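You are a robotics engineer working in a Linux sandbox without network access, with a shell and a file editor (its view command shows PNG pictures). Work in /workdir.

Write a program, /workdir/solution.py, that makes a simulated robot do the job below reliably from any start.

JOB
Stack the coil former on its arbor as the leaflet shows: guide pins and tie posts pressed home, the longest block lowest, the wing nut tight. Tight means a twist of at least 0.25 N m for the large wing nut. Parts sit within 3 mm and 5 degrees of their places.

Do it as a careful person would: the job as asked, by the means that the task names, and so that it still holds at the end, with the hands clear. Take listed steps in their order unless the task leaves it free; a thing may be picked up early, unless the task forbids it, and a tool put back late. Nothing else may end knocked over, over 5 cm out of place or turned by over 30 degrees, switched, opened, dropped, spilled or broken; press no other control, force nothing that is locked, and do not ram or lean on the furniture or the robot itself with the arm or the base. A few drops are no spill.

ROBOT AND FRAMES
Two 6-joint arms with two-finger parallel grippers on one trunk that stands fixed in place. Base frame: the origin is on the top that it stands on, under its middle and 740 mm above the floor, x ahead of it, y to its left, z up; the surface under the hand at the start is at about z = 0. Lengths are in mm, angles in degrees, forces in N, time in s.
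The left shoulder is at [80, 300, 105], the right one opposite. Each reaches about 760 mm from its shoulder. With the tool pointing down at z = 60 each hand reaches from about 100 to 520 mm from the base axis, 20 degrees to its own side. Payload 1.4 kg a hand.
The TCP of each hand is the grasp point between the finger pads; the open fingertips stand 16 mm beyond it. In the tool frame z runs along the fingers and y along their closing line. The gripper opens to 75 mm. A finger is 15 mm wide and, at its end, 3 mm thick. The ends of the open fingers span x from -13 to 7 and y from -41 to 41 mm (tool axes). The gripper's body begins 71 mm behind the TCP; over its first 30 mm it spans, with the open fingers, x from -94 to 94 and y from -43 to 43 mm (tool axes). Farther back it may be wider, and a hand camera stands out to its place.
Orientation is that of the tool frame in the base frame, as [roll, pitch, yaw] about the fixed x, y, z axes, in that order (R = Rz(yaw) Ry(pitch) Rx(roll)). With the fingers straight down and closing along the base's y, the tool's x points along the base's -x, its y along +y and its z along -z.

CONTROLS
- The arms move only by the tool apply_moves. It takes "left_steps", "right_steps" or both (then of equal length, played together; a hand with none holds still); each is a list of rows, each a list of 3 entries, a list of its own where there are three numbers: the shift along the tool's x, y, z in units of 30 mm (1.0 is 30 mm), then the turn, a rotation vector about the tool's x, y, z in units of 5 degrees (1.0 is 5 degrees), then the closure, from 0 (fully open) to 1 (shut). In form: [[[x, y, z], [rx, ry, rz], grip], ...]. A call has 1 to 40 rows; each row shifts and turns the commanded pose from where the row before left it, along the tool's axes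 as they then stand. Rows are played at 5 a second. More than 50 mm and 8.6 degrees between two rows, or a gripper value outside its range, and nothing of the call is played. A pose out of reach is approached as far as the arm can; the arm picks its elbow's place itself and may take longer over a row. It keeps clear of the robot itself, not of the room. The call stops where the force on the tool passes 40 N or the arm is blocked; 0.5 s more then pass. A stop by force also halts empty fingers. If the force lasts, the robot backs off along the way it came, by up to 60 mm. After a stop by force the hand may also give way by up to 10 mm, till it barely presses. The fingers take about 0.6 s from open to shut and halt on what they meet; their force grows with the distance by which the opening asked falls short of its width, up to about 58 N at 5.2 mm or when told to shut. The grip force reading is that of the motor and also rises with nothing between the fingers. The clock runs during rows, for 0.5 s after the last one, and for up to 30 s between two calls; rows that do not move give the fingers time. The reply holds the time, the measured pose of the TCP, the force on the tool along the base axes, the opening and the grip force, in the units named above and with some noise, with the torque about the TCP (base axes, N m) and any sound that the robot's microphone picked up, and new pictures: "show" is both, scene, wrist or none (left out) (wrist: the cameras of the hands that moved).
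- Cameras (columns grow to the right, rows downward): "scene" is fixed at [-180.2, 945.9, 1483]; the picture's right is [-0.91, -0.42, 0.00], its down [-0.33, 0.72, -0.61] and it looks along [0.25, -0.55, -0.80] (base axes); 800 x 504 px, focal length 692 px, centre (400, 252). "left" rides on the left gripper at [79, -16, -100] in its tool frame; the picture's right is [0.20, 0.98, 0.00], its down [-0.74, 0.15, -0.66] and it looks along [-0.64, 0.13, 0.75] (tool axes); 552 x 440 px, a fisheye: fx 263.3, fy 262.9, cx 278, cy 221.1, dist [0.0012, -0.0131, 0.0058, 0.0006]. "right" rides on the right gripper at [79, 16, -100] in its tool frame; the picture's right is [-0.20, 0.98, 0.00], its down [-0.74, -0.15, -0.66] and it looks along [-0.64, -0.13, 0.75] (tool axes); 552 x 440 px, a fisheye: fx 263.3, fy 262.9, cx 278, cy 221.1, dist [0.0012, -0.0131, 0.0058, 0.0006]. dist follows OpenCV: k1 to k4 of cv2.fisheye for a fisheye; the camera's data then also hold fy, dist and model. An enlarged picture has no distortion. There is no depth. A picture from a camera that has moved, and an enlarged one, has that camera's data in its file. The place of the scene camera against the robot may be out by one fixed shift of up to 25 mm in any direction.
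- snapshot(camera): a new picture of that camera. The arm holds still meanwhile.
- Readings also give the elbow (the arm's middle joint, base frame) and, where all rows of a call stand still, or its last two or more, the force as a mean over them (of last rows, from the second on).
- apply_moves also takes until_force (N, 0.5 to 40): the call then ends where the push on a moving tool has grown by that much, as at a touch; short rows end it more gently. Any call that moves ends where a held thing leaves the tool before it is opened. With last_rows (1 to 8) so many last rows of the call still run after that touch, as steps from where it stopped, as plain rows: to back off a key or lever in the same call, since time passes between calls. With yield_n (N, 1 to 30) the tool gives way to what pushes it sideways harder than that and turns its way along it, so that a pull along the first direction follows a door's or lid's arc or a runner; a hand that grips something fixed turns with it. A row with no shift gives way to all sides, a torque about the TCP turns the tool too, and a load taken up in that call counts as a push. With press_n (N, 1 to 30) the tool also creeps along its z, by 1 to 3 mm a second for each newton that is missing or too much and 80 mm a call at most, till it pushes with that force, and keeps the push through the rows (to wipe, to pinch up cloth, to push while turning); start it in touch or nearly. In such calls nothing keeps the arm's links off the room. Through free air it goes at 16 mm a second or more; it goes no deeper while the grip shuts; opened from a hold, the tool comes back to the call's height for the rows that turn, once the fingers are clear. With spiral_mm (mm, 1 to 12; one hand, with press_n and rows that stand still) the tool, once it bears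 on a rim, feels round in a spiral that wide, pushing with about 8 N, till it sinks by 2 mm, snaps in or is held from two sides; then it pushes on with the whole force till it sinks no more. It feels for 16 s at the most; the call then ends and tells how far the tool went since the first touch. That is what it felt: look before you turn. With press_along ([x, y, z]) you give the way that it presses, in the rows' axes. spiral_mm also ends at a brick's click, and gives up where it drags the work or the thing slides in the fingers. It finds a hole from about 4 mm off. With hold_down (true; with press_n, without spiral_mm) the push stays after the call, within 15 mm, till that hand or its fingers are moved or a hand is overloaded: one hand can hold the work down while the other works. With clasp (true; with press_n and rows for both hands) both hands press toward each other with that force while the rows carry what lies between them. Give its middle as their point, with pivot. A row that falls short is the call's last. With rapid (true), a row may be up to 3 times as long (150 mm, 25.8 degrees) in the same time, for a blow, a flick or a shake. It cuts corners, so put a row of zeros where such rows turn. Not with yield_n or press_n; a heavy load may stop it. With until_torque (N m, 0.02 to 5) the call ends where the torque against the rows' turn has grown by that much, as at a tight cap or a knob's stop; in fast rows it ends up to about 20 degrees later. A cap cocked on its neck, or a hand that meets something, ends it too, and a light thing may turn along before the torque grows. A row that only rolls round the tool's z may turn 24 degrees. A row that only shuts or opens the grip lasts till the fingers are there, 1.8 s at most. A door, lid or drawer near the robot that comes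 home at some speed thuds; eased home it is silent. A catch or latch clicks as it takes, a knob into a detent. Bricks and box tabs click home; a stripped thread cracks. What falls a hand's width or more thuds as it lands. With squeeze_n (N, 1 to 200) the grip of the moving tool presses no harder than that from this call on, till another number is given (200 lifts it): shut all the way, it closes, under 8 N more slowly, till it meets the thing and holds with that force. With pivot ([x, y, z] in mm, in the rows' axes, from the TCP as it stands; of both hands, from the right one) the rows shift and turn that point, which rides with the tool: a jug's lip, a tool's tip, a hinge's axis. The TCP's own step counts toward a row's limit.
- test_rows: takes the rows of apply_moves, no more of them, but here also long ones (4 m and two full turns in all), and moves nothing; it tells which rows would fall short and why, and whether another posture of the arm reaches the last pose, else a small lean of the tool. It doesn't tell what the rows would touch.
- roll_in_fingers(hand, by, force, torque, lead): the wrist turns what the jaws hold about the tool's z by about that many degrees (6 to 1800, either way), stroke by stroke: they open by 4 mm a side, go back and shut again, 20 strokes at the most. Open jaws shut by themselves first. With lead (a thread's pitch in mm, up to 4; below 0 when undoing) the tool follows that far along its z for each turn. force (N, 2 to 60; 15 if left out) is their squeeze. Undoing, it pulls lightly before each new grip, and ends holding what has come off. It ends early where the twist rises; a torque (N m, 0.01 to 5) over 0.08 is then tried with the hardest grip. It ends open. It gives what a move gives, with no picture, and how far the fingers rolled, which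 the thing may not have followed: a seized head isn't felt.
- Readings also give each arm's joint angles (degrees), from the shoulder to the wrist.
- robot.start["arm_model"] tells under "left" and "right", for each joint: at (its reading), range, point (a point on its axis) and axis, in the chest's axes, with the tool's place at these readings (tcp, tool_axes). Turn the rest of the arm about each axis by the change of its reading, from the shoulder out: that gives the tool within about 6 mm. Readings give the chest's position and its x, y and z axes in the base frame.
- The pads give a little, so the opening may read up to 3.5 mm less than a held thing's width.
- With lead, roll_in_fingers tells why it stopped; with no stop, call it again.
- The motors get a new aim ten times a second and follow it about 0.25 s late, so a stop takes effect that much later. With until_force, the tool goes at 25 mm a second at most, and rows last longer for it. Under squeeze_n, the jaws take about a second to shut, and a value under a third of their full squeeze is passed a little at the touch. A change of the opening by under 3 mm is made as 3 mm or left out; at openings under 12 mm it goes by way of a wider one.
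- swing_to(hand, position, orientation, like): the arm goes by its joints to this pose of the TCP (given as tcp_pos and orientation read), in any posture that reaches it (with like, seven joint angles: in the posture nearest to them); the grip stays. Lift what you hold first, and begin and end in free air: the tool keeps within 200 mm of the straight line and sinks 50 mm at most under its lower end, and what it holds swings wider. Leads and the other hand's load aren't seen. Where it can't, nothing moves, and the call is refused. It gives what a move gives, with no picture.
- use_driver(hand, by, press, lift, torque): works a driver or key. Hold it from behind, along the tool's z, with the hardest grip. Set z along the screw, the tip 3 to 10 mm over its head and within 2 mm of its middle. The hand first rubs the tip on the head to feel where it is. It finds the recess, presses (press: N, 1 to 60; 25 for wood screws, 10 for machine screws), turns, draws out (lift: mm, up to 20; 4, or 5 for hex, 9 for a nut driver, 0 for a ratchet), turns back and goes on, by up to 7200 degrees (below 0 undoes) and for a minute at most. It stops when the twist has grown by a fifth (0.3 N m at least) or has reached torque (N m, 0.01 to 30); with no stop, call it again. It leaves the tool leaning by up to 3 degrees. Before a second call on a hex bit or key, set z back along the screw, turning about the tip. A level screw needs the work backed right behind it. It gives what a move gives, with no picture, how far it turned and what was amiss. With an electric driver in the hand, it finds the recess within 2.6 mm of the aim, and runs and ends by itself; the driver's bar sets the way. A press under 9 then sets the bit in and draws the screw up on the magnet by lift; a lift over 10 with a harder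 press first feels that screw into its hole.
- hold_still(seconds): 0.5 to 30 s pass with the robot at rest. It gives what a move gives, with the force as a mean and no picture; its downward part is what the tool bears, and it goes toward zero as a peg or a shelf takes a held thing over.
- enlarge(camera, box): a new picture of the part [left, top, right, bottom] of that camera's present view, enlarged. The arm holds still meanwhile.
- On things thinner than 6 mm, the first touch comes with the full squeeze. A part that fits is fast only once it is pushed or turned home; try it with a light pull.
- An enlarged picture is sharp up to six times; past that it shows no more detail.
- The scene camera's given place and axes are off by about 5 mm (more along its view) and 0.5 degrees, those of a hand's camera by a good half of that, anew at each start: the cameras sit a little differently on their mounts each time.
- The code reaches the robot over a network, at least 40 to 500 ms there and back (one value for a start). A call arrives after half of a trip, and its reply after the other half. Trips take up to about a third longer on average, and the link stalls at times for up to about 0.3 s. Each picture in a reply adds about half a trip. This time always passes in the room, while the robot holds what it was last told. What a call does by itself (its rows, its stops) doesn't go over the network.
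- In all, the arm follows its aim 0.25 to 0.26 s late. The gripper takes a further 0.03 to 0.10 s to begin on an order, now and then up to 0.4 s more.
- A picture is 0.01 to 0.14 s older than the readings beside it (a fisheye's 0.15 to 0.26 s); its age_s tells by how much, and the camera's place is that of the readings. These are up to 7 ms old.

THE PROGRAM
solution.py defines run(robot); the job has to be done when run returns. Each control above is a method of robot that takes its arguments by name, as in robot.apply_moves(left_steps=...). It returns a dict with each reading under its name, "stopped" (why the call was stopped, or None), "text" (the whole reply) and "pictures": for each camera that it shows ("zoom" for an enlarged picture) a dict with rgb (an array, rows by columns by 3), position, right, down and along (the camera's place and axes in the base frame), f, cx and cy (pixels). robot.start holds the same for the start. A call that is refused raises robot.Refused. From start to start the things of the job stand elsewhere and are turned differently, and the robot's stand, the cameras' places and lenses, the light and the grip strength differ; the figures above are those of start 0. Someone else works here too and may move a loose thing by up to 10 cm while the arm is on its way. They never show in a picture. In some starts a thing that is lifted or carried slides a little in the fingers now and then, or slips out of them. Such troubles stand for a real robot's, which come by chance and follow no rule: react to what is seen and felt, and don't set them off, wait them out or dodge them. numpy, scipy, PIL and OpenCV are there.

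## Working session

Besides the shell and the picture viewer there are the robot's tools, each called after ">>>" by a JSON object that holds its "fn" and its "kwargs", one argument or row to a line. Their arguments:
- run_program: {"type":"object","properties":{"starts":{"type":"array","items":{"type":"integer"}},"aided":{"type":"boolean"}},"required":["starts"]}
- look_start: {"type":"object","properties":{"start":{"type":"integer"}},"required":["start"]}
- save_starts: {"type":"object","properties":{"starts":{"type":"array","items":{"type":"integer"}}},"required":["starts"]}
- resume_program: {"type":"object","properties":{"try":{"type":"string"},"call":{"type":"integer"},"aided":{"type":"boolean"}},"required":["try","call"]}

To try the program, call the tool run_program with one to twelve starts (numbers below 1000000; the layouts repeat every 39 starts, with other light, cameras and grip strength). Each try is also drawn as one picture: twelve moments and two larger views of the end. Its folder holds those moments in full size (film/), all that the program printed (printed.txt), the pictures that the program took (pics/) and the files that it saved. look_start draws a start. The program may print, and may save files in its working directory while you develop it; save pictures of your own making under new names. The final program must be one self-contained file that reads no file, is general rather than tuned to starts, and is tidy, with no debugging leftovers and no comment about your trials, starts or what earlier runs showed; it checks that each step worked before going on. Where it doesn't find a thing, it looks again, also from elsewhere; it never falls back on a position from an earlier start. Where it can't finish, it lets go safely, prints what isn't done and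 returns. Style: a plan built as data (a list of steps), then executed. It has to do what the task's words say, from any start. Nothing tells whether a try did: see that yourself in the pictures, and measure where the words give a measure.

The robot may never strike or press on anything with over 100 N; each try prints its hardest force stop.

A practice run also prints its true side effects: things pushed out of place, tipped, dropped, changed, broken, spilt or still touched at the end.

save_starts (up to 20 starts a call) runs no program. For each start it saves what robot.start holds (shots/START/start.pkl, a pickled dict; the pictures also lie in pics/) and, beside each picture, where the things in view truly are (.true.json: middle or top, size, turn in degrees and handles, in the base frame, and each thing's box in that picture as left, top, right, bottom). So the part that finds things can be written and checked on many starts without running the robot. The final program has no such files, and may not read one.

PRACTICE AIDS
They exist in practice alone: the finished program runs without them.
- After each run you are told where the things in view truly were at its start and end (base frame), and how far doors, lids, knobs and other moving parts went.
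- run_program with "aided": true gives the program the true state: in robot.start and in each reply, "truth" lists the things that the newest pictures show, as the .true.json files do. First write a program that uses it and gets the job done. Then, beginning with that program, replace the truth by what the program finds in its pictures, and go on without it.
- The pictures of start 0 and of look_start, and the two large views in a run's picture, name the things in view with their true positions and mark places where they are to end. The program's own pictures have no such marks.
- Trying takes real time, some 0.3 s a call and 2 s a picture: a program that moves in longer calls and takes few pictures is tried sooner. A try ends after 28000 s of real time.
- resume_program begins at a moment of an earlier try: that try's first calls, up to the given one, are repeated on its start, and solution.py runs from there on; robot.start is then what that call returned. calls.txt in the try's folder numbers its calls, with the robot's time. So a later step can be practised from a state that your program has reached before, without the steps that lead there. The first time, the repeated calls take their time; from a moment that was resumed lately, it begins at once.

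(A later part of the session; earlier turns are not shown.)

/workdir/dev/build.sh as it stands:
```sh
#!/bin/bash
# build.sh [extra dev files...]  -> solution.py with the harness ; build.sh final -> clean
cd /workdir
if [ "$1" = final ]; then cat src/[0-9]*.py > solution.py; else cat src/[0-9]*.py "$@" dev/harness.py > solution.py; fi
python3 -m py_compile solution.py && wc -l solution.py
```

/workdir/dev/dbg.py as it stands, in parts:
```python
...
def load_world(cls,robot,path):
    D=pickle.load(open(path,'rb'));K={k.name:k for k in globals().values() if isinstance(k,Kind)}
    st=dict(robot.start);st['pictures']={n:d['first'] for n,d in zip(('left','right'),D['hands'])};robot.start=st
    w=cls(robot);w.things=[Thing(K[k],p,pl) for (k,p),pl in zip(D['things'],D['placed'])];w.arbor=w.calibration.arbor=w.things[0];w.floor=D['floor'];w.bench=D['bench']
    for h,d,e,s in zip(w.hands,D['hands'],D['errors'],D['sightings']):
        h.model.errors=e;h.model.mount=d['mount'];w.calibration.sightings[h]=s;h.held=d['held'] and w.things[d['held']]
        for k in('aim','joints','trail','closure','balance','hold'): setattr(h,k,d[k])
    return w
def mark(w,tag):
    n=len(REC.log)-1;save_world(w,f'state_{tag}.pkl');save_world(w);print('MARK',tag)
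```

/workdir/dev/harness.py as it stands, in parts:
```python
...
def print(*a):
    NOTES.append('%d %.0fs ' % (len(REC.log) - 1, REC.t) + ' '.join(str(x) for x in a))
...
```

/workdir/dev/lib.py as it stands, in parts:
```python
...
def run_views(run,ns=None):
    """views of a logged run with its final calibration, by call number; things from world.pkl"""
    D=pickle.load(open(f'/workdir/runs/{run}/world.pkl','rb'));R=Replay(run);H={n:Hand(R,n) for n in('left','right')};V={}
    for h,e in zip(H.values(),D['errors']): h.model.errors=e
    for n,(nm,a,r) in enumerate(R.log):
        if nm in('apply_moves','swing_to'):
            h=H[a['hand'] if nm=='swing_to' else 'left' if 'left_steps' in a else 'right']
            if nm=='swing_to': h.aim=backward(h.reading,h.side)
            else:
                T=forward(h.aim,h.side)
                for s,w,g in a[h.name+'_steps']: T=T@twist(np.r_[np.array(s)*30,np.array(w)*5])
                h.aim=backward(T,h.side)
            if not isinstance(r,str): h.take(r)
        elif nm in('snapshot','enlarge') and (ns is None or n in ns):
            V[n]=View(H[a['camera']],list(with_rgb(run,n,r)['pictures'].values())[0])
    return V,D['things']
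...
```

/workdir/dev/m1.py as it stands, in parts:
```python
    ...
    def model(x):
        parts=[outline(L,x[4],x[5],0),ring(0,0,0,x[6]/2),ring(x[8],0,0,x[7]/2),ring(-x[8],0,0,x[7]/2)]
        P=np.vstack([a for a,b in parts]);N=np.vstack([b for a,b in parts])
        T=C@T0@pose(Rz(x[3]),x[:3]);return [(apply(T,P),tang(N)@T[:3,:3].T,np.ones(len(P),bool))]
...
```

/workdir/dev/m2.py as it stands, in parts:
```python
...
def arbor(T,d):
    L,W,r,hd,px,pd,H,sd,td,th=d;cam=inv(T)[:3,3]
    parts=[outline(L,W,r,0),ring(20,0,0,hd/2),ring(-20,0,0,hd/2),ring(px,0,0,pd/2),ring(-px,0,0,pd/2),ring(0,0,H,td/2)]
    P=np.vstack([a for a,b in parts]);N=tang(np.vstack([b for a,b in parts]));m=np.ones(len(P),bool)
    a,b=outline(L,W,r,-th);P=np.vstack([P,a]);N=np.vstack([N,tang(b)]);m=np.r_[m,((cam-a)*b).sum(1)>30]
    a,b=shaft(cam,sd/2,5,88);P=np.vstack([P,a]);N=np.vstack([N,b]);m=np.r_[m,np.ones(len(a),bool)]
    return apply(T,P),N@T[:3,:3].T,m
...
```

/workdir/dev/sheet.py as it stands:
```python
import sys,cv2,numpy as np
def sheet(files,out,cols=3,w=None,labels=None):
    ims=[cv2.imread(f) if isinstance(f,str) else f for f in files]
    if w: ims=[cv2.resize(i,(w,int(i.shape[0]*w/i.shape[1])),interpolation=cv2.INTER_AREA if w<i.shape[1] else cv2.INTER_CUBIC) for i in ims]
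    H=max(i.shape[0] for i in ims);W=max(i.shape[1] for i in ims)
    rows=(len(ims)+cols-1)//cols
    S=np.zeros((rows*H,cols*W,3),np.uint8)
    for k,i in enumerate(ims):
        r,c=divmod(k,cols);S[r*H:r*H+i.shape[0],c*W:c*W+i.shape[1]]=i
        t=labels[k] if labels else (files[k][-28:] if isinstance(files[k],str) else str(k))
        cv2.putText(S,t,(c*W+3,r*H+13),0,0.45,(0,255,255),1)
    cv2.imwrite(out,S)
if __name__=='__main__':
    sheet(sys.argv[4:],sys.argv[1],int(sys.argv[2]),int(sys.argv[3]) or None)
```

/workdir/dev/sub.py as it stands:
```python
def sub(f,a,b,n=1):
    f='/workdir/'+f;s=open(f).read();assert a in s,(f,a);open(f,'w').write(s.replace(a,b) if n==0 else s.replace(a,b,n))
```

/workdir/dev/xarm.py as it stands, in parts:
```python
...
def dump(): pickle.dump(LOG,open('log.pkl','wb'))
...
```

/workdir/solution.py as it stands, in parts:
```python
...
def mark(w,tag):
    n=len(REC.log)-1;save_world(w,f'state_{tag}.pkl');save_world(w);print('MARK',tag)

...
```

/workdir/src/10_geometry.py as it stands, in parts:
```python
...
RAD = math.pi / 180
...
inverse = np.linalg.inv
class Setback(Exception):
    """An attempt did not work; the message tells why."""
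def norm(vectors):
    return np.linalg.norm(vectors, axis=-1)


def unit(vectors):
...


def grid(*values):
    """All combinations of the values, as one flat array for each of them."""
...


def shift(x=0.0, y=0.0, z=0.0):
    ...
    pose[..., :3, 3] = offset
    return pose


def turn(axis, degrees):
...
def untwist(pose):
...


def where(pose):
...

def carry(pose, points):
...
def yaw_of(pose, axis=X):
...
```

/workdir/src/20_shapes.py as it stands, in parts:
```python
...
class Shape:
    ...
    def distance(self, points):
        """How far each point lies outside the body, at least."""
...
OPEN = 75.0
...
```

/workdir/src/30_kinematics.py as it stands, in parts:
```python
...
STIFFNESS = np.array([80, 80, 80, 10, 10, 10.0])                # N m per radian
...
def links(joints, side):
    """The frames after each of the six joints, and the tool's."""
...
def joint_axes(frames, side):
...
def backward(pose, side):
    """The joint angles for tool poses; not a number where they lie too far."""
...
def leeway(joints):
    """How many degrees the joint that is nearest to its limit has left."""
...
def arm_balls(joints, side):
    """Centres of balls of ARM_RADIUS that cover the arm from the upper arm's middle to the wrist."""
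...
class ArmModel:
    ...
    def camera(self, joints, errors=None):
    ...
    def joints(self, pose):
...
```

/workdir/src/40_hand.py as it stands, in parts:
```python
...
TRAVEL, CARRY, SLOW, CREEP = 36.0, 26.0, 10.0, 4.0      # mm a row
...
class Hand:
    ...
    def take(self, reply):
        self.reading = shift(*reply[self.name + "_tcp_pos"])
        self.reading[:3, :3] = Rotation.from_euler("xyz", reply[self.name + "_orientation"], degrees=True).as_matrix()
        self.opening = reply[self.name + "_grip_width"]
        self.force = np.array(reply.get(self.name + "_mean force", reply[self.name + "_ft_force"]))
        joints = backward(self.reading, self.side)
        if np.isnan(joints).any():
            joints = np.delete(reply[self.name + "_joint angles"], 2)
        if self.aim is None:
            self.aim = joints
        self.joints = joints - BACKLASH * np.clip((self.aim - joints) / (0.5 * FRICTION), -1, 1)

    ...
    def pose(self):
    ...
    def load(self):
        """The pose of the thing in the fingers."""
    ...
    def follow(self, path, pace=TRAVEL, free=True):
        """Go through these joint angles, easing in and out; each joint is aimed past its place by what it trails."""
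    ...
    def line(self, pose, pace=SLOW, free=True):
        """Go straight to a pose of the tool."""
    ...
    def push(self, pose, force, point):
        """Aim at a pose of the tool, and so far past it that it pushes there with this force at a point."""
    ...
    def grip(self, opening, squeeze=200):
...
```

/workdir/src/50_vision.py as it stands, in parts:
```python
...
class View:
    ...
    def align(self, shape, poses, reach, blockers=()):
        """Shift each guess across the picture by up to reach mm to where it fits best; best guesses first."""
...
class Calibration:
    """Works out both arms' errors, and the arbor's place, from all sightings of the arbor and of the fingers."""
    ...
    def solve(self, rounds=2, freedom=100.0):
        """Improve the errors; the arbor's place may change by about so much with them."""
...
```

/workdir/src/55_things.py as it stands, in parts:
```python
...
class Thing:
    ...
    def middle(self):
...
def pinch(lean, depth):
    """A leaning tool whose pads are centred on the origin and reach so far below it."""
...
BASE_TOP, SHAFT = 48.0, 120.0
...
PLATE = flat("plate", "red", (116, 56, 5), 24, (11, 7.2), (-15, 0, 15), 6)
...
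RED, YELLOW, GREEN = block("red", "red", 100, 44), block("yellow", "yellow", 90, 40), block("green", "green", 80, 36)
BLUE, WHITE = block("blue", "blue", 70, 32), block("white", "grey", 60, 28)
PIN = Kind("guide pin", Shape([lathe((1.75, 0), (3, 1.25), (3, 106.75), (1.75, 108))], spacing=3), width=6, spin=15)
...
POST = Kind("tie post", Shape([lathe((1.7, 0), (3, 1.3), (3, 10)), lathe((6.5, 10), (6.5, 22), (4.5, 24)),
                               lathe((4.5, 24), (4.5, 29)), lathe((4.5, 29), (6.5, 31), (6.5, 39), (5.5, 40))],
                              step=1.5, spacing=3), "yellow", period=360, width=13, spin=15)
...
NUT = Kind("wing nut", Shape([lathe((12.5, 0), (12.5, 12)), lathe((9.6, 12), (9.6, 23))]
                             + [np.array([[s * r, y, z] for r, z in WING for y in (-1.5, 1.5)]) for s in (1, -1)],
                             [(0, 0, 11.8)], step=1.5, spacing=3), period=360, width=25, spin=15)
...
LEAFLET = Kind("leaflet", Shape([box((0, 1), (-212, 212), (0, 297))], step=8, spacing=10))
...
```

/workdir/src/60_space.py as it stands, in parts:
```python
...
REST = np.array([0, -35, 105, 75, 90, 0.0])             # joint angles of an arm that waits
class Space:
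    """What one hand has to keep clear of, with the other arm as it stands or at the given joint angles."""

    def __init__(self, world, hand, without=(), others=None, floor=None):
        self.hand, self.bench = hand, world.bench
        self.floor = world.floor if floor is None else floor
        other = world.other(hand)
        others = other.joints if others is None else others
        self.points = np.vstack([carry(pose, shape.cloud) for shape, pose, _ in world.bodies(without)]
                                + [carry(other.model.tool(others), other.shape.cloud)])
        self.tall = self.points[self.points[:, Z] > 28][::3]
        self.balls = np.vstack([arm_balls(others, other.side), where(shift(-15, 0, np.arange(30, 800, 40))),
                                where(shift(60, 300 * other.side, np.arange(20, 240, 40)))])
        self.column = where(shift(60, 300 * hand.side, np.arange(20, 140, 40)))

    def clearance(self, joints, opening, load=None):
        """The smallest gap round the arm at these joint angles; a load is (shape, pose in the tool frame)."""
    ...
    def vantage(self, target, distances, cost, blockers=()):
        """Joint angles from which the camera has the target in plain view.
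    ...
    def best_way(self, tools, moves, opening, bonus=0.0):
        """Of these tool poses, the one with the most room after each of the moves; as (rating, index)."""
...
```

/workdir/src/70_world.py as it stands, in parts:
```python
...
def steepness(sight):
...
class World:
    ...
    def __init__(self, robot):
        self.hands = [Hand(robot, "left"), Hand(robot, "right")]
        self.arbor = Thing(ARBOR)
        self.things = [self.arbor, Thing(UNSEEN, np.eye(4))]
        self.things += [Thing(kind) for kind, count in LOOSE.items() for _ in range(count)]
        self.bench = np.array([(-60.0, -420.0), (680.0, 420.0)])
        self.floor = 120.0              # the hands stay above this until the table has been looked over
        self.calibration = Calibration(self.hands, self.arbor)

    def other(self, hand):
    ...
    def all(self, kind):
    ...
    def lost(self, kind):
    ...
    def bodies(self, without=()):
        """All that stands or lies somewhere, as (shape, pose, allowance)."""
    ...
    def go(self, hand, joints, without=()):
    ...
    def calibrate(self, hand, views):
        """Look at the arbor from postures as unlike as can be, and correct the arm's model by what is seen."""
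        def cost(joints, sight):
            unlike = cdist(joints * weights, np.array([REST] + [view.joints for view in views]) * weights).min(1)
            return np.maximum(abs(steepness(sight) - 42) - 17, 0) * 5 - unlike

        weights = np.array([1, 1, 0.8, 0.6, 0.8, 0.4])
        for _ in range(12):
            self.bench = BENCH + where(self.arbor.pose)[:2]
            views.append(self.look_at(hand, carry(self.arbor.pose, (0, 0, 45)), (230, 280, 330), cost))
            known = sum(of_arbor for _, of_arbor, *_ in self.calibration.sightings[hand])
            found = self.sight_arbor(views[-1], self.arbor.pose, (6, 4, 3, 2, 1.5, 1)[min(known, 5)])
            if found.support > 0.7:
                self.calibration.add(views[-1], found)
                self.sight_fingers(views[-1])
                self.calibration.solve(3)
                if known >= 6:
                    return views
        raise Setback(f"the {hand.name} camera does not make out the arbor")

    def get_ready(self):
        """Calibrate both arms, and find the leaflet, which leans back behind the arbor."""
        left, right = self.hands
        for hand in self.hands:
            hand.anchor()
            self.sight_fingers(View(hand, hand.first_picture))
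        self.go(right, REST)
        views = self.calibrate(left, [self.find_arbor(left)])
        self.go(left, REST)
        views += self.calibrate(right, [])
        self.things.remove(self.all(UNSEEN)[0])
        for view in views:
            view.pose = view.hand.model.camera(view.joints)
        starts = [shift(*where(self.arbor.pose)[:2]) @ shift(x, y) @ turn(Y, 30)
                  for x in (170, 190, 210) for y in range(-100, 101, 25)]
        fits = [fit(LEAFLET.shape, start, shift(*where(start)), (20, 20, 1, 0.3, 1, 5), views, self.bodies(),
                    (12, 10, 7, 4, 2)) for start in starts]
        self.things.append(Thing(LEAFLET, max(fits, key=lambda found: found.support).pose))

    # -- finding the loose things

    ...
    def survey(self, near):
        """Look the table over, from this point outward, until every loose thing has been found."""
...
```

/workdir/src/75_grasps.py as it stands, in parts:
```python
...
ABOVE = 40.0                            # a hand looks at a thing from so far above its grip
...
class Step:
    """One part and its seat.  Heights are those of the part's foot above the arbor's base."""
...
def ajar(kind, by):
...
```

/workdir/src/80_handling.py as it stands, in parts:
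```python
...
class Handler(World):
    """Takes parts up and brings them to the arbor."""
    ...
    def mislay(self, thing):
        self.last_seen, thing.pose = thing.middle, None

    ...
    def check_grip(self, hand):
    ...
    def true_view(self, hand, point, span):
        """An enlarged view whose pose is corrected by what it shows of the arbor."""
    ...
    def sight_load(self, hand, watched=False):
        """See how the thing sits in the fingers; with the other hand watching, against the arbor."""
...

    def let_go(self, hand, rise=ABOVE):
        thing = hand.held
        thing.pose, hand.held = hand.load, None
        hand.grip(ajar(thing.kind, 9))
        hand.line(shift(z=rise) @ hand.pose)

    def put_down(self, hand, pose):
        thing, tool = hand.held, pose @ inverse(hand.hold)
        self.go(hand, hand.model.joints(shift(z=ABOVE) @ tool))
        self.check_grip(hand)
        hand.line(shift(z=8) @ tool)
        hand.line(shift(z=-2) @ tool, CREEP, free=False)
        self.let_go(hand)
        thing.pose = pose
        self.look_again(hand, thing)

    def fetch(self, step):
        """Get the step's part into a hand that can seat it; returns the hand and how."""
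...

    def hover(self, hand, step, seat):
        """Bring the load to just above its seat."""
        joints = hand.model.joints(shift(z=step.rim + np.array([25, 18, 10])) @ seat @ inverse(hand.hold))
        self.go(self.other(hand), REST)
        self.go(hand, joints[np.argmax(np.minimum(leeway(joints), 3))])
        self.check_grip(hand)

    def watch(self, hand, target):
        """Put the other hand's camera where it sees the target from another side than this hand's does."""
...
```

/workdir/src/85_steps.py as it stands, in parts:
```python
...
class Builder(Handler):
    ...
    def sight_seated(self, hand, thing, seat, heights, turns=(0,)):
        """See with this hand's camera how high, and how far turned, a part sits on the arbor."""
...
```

View /workdir/tmp/s.png

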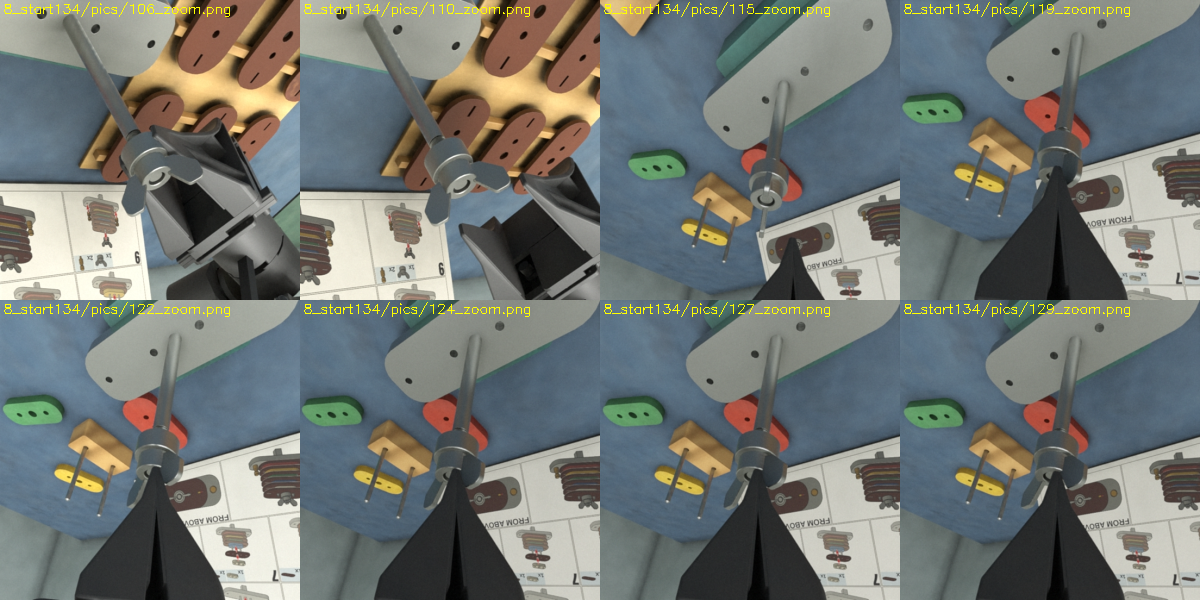

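```bash
cd /workdir
cat > dev/e10.py <<'EOF'

def about(seat,angles,rise=0.0): return seat@shift(z=rise)@turn(Z,angles)@inverse(seat)
def strain(h,point):
    fr=links(h.joints,h.side);ax=joint_axes(fr,h.side);J=np.hstack([np.cross(ax,point-where(fr[:6]))/1000,ax])
    return np.linalg.solve(J,(h.aim-backward(h.reading,h.side))*RAD*STIFFNESS)
def run(robot):
    w=load_world(Builder,robot,'/workdir/runs/018_start134/state_spin.pkl')
    h=w.hands[0];nut=w.all(NUT)[0];s=w.arbor.pose
    def see(hand,hs):
        z=w.sight_seated(hand,nut,s,hs,range(0,180,10));print('nut',untwist(inverse(s)@nut.pose),round(yaw_of(nut.pose)%180),round(LAST[-1].support,2));return z,yaw_of(nut.pose)
    h.line(shift(z=30)@h.pose);z,a=see(h,[97,99,101])
    heading,lean=grid(np.arange(0,360,10),np.arange(10,61,5));tools=shift(*where(s))@shift(z=20)@turn(Z,heading)@pinch(0,0)
    tools=np.array([shift(*where(s))@shift(z=20)@turn(Z,a_)@pinch(l,5) for a_,l in zip(heading,lean)])
    moves=about(s,*grid([-10,25,60,100],[90,99,130]))
    (r,n),h=max(((Space(w,h,[nut],REST,0).best_way(tools,moves,66,-abs(lean-20)/2),h) for h in w.hands),key=lambda o:o[0][0])
    print(h.name,r,heading[n],lean[n]);T=tools[n];H=heading[n]
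    w.go(w.other(h),REST);h.grip(66)
    b=(a-H-10)%90+10;w.go(h,h.model.joints(about(s,b,z+28)@T));h.line(about(s,b,z)@T);mark(w,'turn')
    for k in range(8):
        h.grip(0);print('grip',h.opening,round(b))
        for part in np.array_split(np.linspace(b,0,10)[1:],2):
            h.follow(h.model.joints(about(s,part,z)@T),25,False);print('  ',untwist(inverse(about(s,part[-1],z)@T)@h.pose),strain(h,carry(s,(0,0,z+20))),REC.log[-1][2][h.name+'_torque'])
        h.grip(66);h.follow(h.model.joints(about(s,np.linspace(0,90,10),z)@T),TRAVEL);print('  back',strain(h,carry(s,(0,0,z+20))))
        z,a=see(h,z+np.array([-2,0,1.]));b=(a-H-10)%90+10;h.follow(h.model.joints(about(s,np.linspace(90,b,5),z)@T),TRAVEL)
    mark(w,'spun')
EOF
dev/build.sh dev/dbg.py dev/e10.py
```

```text
1591 solution.py
```

>>> {"fn": "resume_program", "kwargs": {
  "try": "018_start134",
  "call": 90
}}

```text
start 134: the program ran to its end; ended at 341 s after 62 calls; force stops 0; side effects: none; picture: runs/019_start134/film.png
truly, at the start (base frame, mm): cheek plate middle [364.0, 351.0, 17.0], turned -1.0 degrees; red former block middle [483.0, -78.0, 6.0], turned 5.0 degrees; cheek plate middle [362.0, 263.0, 17.0], turned -1.0 degrees; yellow former block middle [530.0, -286.0, 6.0], turned 20.0 degrees; cheek plate middle [360.0, 176.0, 17.0], turned -1.0 degrees; green former block middle [387.0, -208.0, 6.0], turned 67.0 degrees; cheek plate middle [504.0, 348.0, 17.0], turned -1.0 degrees; blue former block middle [166.0, -182.0, 6.0], turned 104.0 degrees; cheek plate middle [502.0, 260.0, 17.0], turned -1.0 degrees; white former block middle [281.0, -264.0, 6.0], turned -114.0 degrees; cheek plate middle [500.0, 172.0, 17.0], turned -1.0 degrees; guide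 pin middle [453.0, -175.0, 59.0], turned -85.0 degrees; guide pin middle [503.0, -171.0, 59.0], turned -85.0 degrees; brass tie post middle [259.0, 67.0, 7.0], turned -47.0 degrees; brass tie post middle [236.0, 208.0, 7.0], turned -159.0 degrees; large wing nut middle [188.0, 26.0, 11.0], turned 145.0 degrees
truly, at the end (base frame, mm): cheek plate middle [364.0, 351.0, 17.0], turned -1.0 degrees; red former block middle [483.0, -78.0, 6.0], turned 5.0 degrees; cheek plate middle [362.0, 263.0, 17.0], turned -1.0 degrees; yellow former block middle [530.0, -286.0, 6.0], turned 20.0 degrees; cheek plate middle [360.0, 176.0, 17.0], turned -1.0 degrees; green former block middle [387.0, -208.0, 6.0], turned 67.0 degrees; cheek plate middle [504.0, 348.0, 17.0], turned -1.0 degrees; blue former block middle [166.0, -182.0, 6.0], turned 104.0 degrees; cheek plate middle [502.0, 260.0, 17.0], turned -1.0 degrees; white former block middle [281.0, -264.0, 6.0], turned -114.0 degrees; cheek plate middle [500.0, 172.0, 17.0], turned -1.0 degrees; guide pin middle [453.0, -175.0, 59.0], turned -85.0 degrees; guide pin middle [503.0, -171.0, 59.0], turned -85.0 degrees; brass tie post middle [259.0, 67.0, 7.0], turned -47.0 degrees; brass tie post middle [236.0, 208.0, 7.0], turned -159.0 degrees; large wing nut middle [385.0, 15.0, 162.0], turned -2.0 degrees
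62 341s MARK spun | wall 186 cpu 6
```

```bash
cd /workdir; cat runs/019_start134/notes.txt; tail -1 runs/019_start134/calls.txt; python3 dev/sheet.py tmp/s.png 5 250 $(ls runs/019_start134/pics/*zoom.png | tail -10)
```

```text
2 198s nut [ 0.07 -0.25 98.84 -0.92  2.44 45.96] 136 0.72
2 198s right 0.45294633903205295 0 45
6 209s MARK turn
7 211s grip 49.0 46
8 214s    [ 1.44 -0.7   2.12 -0.07  0.04 -0.22] [ 7.95 13.25 10.59 -3.45  3.42 -1.42] [-0.09, 0.11, 0.08]
9 216s    [ 1.63 -0.85  2.   -0.04  0.28 -0.18] [ 7.48 16.77 11.85 -3.8   3.7  -2.65] [-0.02, 0.15, 0.07]
11 222s   back [17.36  5.98 10.91 -3.47  3.85  3.11]
12 222s nut [ 0.28  0.06 98.17 -0.16 -0.21  0.  ] 90 0.48
14 226s grip 18.7 90
15 230s    [-0.95 -0.43 -0.63 -0.06  0.01 -0.22] [-8.07 -6.06 -7.12  2.16 -2.55 -0.3 ] [-0.09, -0.02, 0.09]
16 233s    [-0.82 -0.97 -0.48 -0.05  0.08 -0.18] [ 5.64 12.91  7.82 -2.89  2.67 -2.05] [0.0, 0.0, 0.1]
18 239s   back [15.34  4.67  9.25 -2.89  3.39  2.76]
19 239s nut [ 0.07  0.05 97.89 -0.46 -0.16 89.67] 180 0.68
21 243s grip 49.0 90
22 246s    [-1.28 -0.73 -0.11 -0.37  0.02 -0.24] [-9.54 -6.24 -7.66  2.26 -2.9  -0.47] [-0.05, 0.08, 0.08]
23 250s    [-1.   -1.08  0.05 -0.37  0.2  -0.1 ] [ 6.8  16.64 10.32 -3.78  3.39 -2.63] [0.04, 0.11, 0.09]
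25 255s   back [ 9.9   2.94  5.88 -1.85  2.19  1.79]
26 255s nut [ 0.25  0.05 97.37 -0.23 -0.19  0.62] 91 0.54
28 259s grip 18.7 91
29 263s    [-0.65 -0.66 -0.21 -0.19  0.22 -0.36] [-9.93 -7.3  -8.44  2.6  -3.09 -0.4 ] [-0.02, -0.01, 0.09]
30 266s    [-0.45 -0.97  0.04 -0.27  0.39 -0.33] [ 4.49 12.3   6.97 -2.76  2.28 -2.  ] [-0.02, 0.08, 0.09]
32 272s   back [ 7.24  1.4   4.05 -1.19  1.59  1.38]
33 272s nut [ 0.1   0.09 96.96 -0.37  0.02 90.54] 1 0.69
35 276s grip 49.0 91
36 280s    [-1.56 -0.22  0.84 -0.14  0.12 -0.4 ] [-11.48  -9.27  -9.49   3.09  -3.5   -0.33] [-0.1, 0.11, 0.06]
37 283s    [-1.19 -0.65  1.14  0.3  -0.03  0.18] [ 2.31  6.97  4.   -1.56  1.29 -1.12] [0.22, -0.1, 0.05]
39 289s   back [ 9.38  2.03  5.34 -1.57  2.06  1.72]
40 289s nut [ 0.12  0.04 96.69 -0.28 -0.29 -0.64] 90 0.52
42 293s grip 18.7 90
43 296s    [-0.82 -0.48  1.52 -0.18  0.11 -0.55] [-10.17  -7.76  -7.61   2.56  -2.98  -0.37] [-0.2, 0.01, 0.09]
44 300s    [-0.6  -0.95  1.87  0.12  0.08 -0.11] [ 3.25  9.87  6.25 -2.22  1.92 -1.63] [0.0, 0.01, 0.08]
46 306s   back [ 7.13  1.29  4.   -1.15  1.58  1.36]
47 306s nut [ 0.02  0.11 96.4  -0.16  0.11 89.93] 0 0.68
49 310s grip 49.1 90
50 313s    [ 0.32 -0.39  0.96 -0.05  0.41  0.26] [-10.08  -7.99  -8.07   2.63  -3.13  -0.25] [0.01, 0.17, 0.04]
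51 316s    [ 0.64 -0.61  0.98  0.3   0.47  0.79] [ 1.74  5.45  2.93 -1.27  0.81 -0.77] [0.33, 0.09, 0.07]
53 322s   back [ 8.49  2.08  5.25 -1.58  1.88  1.64]
54 322s nut [ 0.34 -0.02 95.72 -0.23 -0.39 -0.8 ] 89 0.67
56 326s grip 18.7 89
57 330s    [-1.76 -0.5   4.01  0.   -0.12  0.04] [-11.51  -9.41  -7.36   2.74  -3.18  -0.25] [-0.08, 0.13, 0.04]
58 333s    [-0.86 -1.03  3.86  0.23 -0.22  0.11] [ 3.84 11.76  8.5  -2.67  2.5  -1.93] [-0.01, 0.14, 0.06]
60 339s   back [10.1   2.77  6.26 -1.88  2.24  1.84]
61 339s nut [-0.08  0.04 95.67 -0.14 -0.07 89.47] 180 0.71
62 341s MARK spun
152 341.0 s apply_moves
```

View /workdir/tmp/s.png

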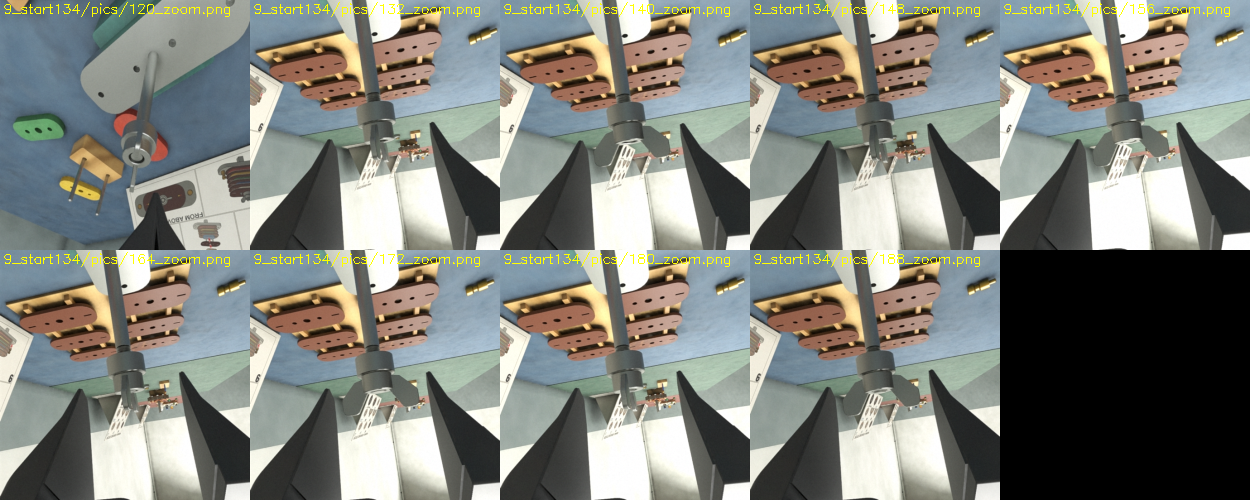

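```bash
cd /workdir
python3 - <<'EOF'
import sys;sys.path.insert(0,'dev')
from sub import sub
sub('src/60_space.py','''    """What one hand has to keep clear of, with the other arm as it stands or at the given joint angles."""''','''    """What one hand has to keep clear of, with the other arm as it stands or at each of the given joint angles."""''')
sub('src/60_space.py','''        others = other.joints if others is None else others
        self.points = np.vstack([carry(pose, shape.cloud) for shape, pose, _ in world.bodies(without)]
                                + [carry(other.model.tool(others), other.shape.cloud)])
''','''        others = np.atleast_2d(other.joints if others is None else others)
        carried = np.vstack([other.shape.cloud] + ([carry(other.hold, other.held.kind.shape.cloud)] if other.held else []))
        self.points = np.vstack([carry(pose, shape.cloud) for shape, pose, _ in world.bodies(without)]
                                + [carry(tool, carried) for tool in other.model.tool(others)])
''')
sub('src/60_space.py','np.vstack([arm_balls(others, other.side), where','np.vstack([*arm_balls(others, other.side), where')
sub('src/40_hand.py','''        joints = backward(self.reading, self.side)
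        if np.isnan''','''        self.torque = np.array(reply[self.name + "_torque"])
        joints = backward(self.reading, self.side)
        if np.isnan''')
sub('src/70_world.py','''        self.calibration = Calibration(self.hands, self.arbor)
''','''        self.last_seen = None           # where to begin looking for what has been lost
        self.calibration = Calibration(self.hands, self.arbor)
''')
sub('src/70_world.py','''        self.things.append(Thing(LEAFLET, max(fits, key=lambda found: found.support).pose))
''','''        self.things.append(Thing(LEAFLET, max(fits, key=lambda found: found.support).pose))
        self.survey(where(self.arbor.pose))
''')
sub('src/70_world.py','"""Calibrate both arms, and find the leaflet, which leans back behind the arbor."""','"""Calibrate both arms, and find the leaflet, which leans back behind the arbor, and the parts."""')
s=open('src/80_handling.py').read()
a=s.index('    def let_go(');b=s.index('    def put_down(')
s=s[:a]+'''    def withdraw(self, hand, distance=55.0):
        """Take the open fingers away from what they are round: upward or backward, whichever has more room."""
        space, ways = Space(self, hand, floor=0), []
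        for share in np.linspace(0, 1, 5):
            way = unit((1 - share) * np.array([0, 0, 1.0]) - share * hand.pose[:3, Z])
            path = hand.model.joints(shift(*np.outer(way, np.linspace(0, distance, 8)[1:])) @ hand.pose)
            path = path[np.minimum.accumulate(leeway(path)) > 1]
            gaps = np.array([space.clearance(joints, hand.opening) for joints in path])
            ways.append((np.where(gaps < 2, 20 * (gaps - 2), 5 + gaps.clip(max=10)).sum(), path))
        hand.follow(max(ways, key=lambda way: way[0])[1], SLOW)

    def let_go(self, hand):
        thing = hand.held
        thing.pose, hand.held = hand.load, None
        hand.grip(ajar(thing.kind, 12))
        return thing

'''+s[b:]
s=s.replace('''        self.let_go(hand)
        thing.pose = pose
''','''        self.let_go(hand).pose = pose
        hand.line(shift(z=ABOVE) @ tool)
''')
a=s.index('    def hover(')
s=s[:a]+'''    def watch(self, hand, target, postures):
        """Put the other hand's camera where it sees the target from another side than this hand's does.

        This hand is going to take the postures, the first of them while it is watched.
        """
        watcher = self.other(hand)
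        own = unit(target - where(hand.model.camera(hand.joints)))
        tool = hand.model.tool(postures[0])
        blockers = self.bodies() + [(hand.shape, shift(z=rise) @ tool, 4) for rise in (-10, 0, 15)]
        blockers = [body for body in blockers if body[0].distance(carry(inverse(body[1]), [target]))[0] > body[2]]
        watcher.grip(OPEN)
        space = Space(self, watcher, others=[hand.joints, *postures])
        self.go(watcher, space.vantage(target, (180, 215, 250, 300), lambda joints, sight: (
            abs(steepness(sight) - 30) + 60 * abs(sight @ own) + 0.05 * norm(joints - watcher.joints)), blockers))


'''
open('src/80_handling.py','w').write(s)
EOF
cat > src/85_steps.py <<'EOF'
# -------------------------------------------------------------------------------------------- seating the parts

HOLE_DEPTH = 10.0
PIN_TOPS = 108 - HOLE_DEPTH
THREAD = 99.0                           # the height at which the thread takes the nut
PITCH = 1.5
TIGHT = 0.45                            # N m: well over what is asked, as the arm's friction is in the reading


def height(hand, seat):
    """How far the hand's load is above its seat."""
    return (inverse(seat) @ hand.load)[Z, 3]


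def holding_at(hand, seat, heights):
    """The tool's poses that have the load so far above its seat."""
    return shift(z=heights) @ seat @ inverse(hand.hold)


def bear_down(hand, seat, force):
    hand.push(holding_at(hand, seat, height(hand, seat) - min(force, 2)), (0, 0, -force), where(seat))


def about(frame, angles, rise=0.0):
    """Motions round and along the z axis of a frame."""
    return frame @ shift(z=rise) @ turn(Z, angles) @ inverse(frame)


class Builder(Handler):
    """Seats the parts on the arbor."""

    def present(self, step):
        """Fetch the step's part and hold it over its seat, in sight of both cameras."""
        hand, placing = self.fetch(step)
        seat = placing.seat
        above = hand.model.joints(holding_at(hand, seat, step.rim + np.array([25, 18, 10])))
        self.go(self.other(hand), REST)
        self.go(hand, above[np.argmax(np.minimum(leeway(above), 3))])
        self.check_grip(hand)
        way_down = hand.model.joints(holding_at(hand, seat, np.linspace(step.rim, placing.low, 4)))
        self.watch(hand, carry(seat, (0, 0, step.rim + 5)), way_down)
        self.sight_load(hand, watched=True)
        return hand, placing

    def enter(self, hand, seat, rim, depth):
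        """Lower the load till it is so deep past a rim; where it catches, lift it and aim anew."""
        for _ in range(8):
            hand.line(holding_at(hand, seat, rim + 7))
            hand.line(holding_at(hand, seat, rim + 3), CREEP)
            self.sight_load(hand, watched=True)
            hand.line(holding_at(hand, seat, rim - depth - 5), CREEP, free=False)
            self.sight_load(hand, watched=True)
            if height(hand, seat) > rim - depth:
                bear_down(hand, seat, 4)
                self.sight_load(hand, watched=True)
                bear_down(hand, seat, 0)
            if height(hand, seat) < rim - depth:
                return
        raise Setback(f"the {hand.held.kind.name} does not go on")

    def sight_seated(self, thing, seat, heights, hands, turns=(0,)):
        """See how high, and how far turned, a part sits on the arbor; returns the height."""
        shape = thing.kind.shape
        target = carry(seat, shape.middle + (0, 0, np.mean(heights)))
        views = [self.true_view(hand, target, 130 + np.ptp(heights)) for hand in hands]
        blockers = self.blockers(thing)
        guesses = [shift(z=up) @ seat @ turn(Z, by) for up in heights for by in turns]
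        fits = []
        for view in views:
            for guess in view.align(shape, guesses, 1.5, blockers)[:4]:
                start = shift(*(where(seat) - where(guess))[:2]) @ guess
                fits.append(fit(shape, start, start, (0.5, 0.5, 3, 2, 2, 6), views, blockers, guess=guess))
        found = max(fits, key=lambda found: found.support, default=None)
        if not found or found.support < 0.4:
            raise Setback(f"the {thing.kind.name} does not show on the arbor")
        thing.pose = found.pose
        return (inverse(seat) @ found.pose)[Z, 3]

    def leave(self, hand, step, placing, goal):
        """Let the load go, and see that it sits at this height."""
        thing, start = hand.held, height(hand, placing.seat)
        self.let_go(hand).pose = shift(z=goal) @ placing.seat
        self.withdraw(hand)
        heights = np.arange(goal - 2, max(start, goal) + 3, 2.5)
        if self.sight_seated(thing, placing.seat, heights, self.hands) > goal + 1.5:
            raise Setback(f"the {step.kind.name} sits too high")
        thing.pose, thing.placed = shift(z=goal) @ placing.seat, True

    def press_in(self, step):
        """Set a pin or a post in its hole and press it home."""
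        hand, placing = self.present(step)
        seat = placing.seat
        self.enter(hand, seat, step.rim, 1.5)
        for force in (5, 9, 13, 17, 21, 25, 29):
            bear_down(hand, seat, force)
            self.sight_load(hand, watched=True)
        for force in (20, 10, 0):
            bear_down(hand, seat, force)
        self.sight_load(hand, watched=True)
        self.leave(hand, step, placing, step.home)

    def stack(self, step):
        """Thread a plate or a block over the shaft and the guide pins, and lower it onto the stack."""
        hand, placing = self.present(step)
        for rim in (SHAFT, PIN_TOPS):
            self.enter(hand, placing.seat, rim, 4)
        hand.line(holding_at(hand, placing.seat, placing.low), 7, free=False)
        self.leave(hand, step, placing, step.home)

    def set_on(self, step):
        """Slip the nut over the shaft, down to where the thread begins."""
        hand, placing = self.present(step)
        self.enter(hand, placing.seat, step.rim, 6)
        hand.line(holding_at(hand, placing.seat, max(placing.low, THREAD + 1)), CREEP, free=False)
        self.leave(hand, step, placing, THREAD)

    def plan_turning(self, nut, step):
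        """The hand that turns the nut, and its pose at the end of a stroke for a nut at height zero."""
        axis = self.arbor.pose
        headings, leans = grid(np.arange(0, 360, 10), np.arange(10, 56, 5))
        tools = np.array([shift(*where(axis)) @ shift(z=20) @ turn(Z, heading) @ pinch(lean, 5)
                          for heading, lean in zip(headings, leans)])
        moves = about(axis, *grid([-5, 30, 65, 100], [step.home, THREAD + 3, THREAD + 25]))
        (rating, n), hand = max(((Space(self, hand, [nut], REST, 0).best_way(tools, moves, 66, -abs(leans - 20) / 2), hand)
                                 for hand in self.hands), key=lambda option: option[0][0])
        if n is None:
            raise Setback("no hand has room to turn the nut")
        return hand, tools[n], headings[n]

    def screw_down(self, step):
        """Turn the nut down in strokes of a quarter turn, gripping its neck and its wings' tips by turns."""
        nut, axis = self.all(NUT)[0], self.arbor.pose
        hand, tool, heading = self.plan_turning(nut, step)
        level = (inverse(axis) @ nut.pose)[Z, 3]
        sweep = lambda start, end: hand.model.joints(about(axis, np.linspace(start, end, 10), level) @ tool)
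        self.go(self.other(hand), REST)
        hand.grip(66)
        self.go(hand, hand.model.joints(about(axis, 90, level + 25) @ tool))
        hand.line(about(axis, 90, level) @ tool)
        for _ in range(40):
            level = self.sight_seated(nut, axis, level + np.array([-1.5, 0, 1.5]), [hand], range(0, 180, 10))
            if level < step.home + 0.9:
                return
            stroke = (yaw_of(nut.pose) - heading - 10) % 90 + 10
            if abs(stroke - 90) > 4:
                hand.follow(sweep(90, stroke))
            hand.grip(0)
            hand.follow(sweep(stroke, 0), 25, free=False)
            hand.grip(66)
            hand.follow(sweep(0, 90))
        raise Setback("the nut does not go down")


EOF
cat > src/90_plan.py <<'EOF'
# -------------------------------------------------------------------------------------------------------- plan

def pressed(kind, x):
    return Step(Builder.press_in, kind, x, rim=0, free=-HOLE_DEPTH, home=-HOLE_DEPTH)


def stacked(kind, home):
    return Step(Builder.stack, kind, 0, rim=SHAFT, free=max(home, 70), home=home)


PLAN = [
    pressed(PIN, -20), pressed(PIN, 20),
    stacked(PLATE, 0), stacked(RED, 5),
    stacked(PLATE, 17), stacked(YELLOW, 22),
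    stacked(PLATE, 34), stacked(GREEN, 39),
    stacked(PLATE, 51), stacked(BLUE, 56),
    stacked(PLATE, 68), stacked(WHITE, 73),
    stacked(PLATE, 85),
    pressed(POST, -70), pressed(POST, 70),
    Step(Builder.set_on, NUT, 0, rim=SHAFT, free=112, home=THREAD),
    Step(Builder.screw_down, NUT, 0, rim=THREAD, free=90, home=90),
]


def carry_out(builder, step):
    for _ in range(4):
        try:
            if builder.lost(step.kind) and not any(hand.held for hand in builder.hands):
                builder.survey(builder.last_seen)
            return step.action(builder, step)
        except Setback as setback:
            print(f"{step.kind.name}: {setback}")
    raise Setback(f"the {step.kind.name} was given up")


def run(robot):
    builder = Builder(robot)
    builder.get_ready()
    for step in PLAN:
        carry_out(builder, step)
EOF
cat > dev/dbg.py <<'EOF'

# ---- dev tracing
def _wrap(cls,name,after):
    f=getattr(cls,name)
    def g(s,*a,**k):
        r=f(s,*a,**k);after(s,r,*a,**k);return r
    setattr(cls,name,g)
def _lean(g): return round(float(np.degrees(np.arccos(-g[2,2]))*np.sign(-g[2,0] or 1)))
_wrap(Handler,'choose',lambda s,r,st:print('choose',st.kind.name,r.hand.name,round(r.rating),'lean',_lean(r.grip),where(r.grip).round(),'at',r.thing.middle.round()))
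_wrap(Handler,'put_down',lambda s,r,h,p:print('put down at',where(p).round()))
SEAT=[None]
def _fetched(s,r,st): SEAT[0]=r[1].seat;print('placing',round(r[1].rating),'low',r[1].low)
_wrap(Handler,'fetch',_fetched)
_fit=fit;LAST=[]
def fit(*a,**k):
    F=_fit(*a,**k);LAST.append((a[0],F));return F
def _sup(shape): return round(float(max([F.support for sh,F in LAST if sh is shape],default=0)),2)
_sl=Handler.sight_load
def _sight_load(s,h,watched=False):
    old=h.hold;sh=h.held.kind.shape;LAST.clear()
    try: _sl(s,h,watched)
    finally: print('  load',_sup(sh),untwist(h.hold@inverse(old)).round(1),'w',h.opening,*(('at',untwist(inverse(SEAT[0])@h.pose@h.hold).round(1),'F',h.force[2]) if watched else ()))
Handler.sight_load=_sight_load
_la=Handler.look_again
def _look_again(s,h,t):
    old=t.pose;LAST.clear()
    try: _la(s,h,t)
    finally: print('  again',_sup(t.kind.shape),t.pose is not None and untwist(inverse(old)@t.pose).round(1))
Handler.look_again=_look_again
_ss=Builder.sight_seated
def _sight_seated(s,t,seat,*a,**k):
    LAST.clear()
    try: return _ss(s,t,seat,*a,**k)
    finally: print('  seated',_sup(t.kind.shape),untwist(inverse(seat)@t.pose).round(1))
Builder.sight_seated=_sight_seated
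_co=carry_out
def carry_out(b,st):
    mark(b,str(PLAN.index(st)) if 0 else str([s is st for s in PLAN].index(True)));_co(b,st)
def save_world(w,name='world.pkl'):
    pickle.dump(dict(things=[(t.kind.name,t.pose) for t in w.things],placed=[t.placed for t in w.things],errors=[h.model.errors for h in w.hands],
      sightings=[w.calibration.sightings[h] for h in w.hands],floor=w.floor,bench=w.bench,last_seen=w.last_seen,
      hands=[dict(aim=h.aim,joints=h.joints,trail=h.trail,closure=h.closure,balance=h.balance,mount=h.model.mount,hold=h.hold,held=h.held and w.things.index(h.held),first=dict(h.first_picture,rgb=h.first_picture['rgb']*0)) for h in w.hands]),open(name,'wb'))
def load_world(cls,robot,path):
    D=pickle.load(open(path,'rb'));K={k.name:k for k in globals().values() if isinstance(k,Kind)}
    st=dict(robot.start);st['pictures']={n:dict(d['first'],rgb=d['first']['rgb']+1) for n,d in zip(('left','right'),D['hands'])};robot.start=st
    w=cls(robot);w.things=[Thing(K[k],p,pl) for (k,p),pl in zip(D['things'],D['placed'])];w.arbor=w.calibration.arbor=w.things[0];w.floor=D['floor'];w.bench=D['bench'];w.last_seen=D.get('last_seen')
    for h,d,e,s in zip(w.hands,D['hands'],D['errors'],D['sightings']):
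        h.model.errors=e;h.model.mount=d['mount'];w.calibration.sightings[h]=s;h.held=d['held'] and w.things[d['held']]
        for k in('aim','joints','trail','closure','balance','hold'): setattr(h,k,d[k])
    return w
def mark(w,tag):
    save_world(w,f'state_{tag}.pkl');save_world(w);print('MARK',tag)
EOF
dev/build.sh dev/dbg.py; df -h /workdir | tail -1; du -sh runs
```

```text
1745 solution.py
/dev/vda        252G  2.5G   79G   3% /
863M	runs
```

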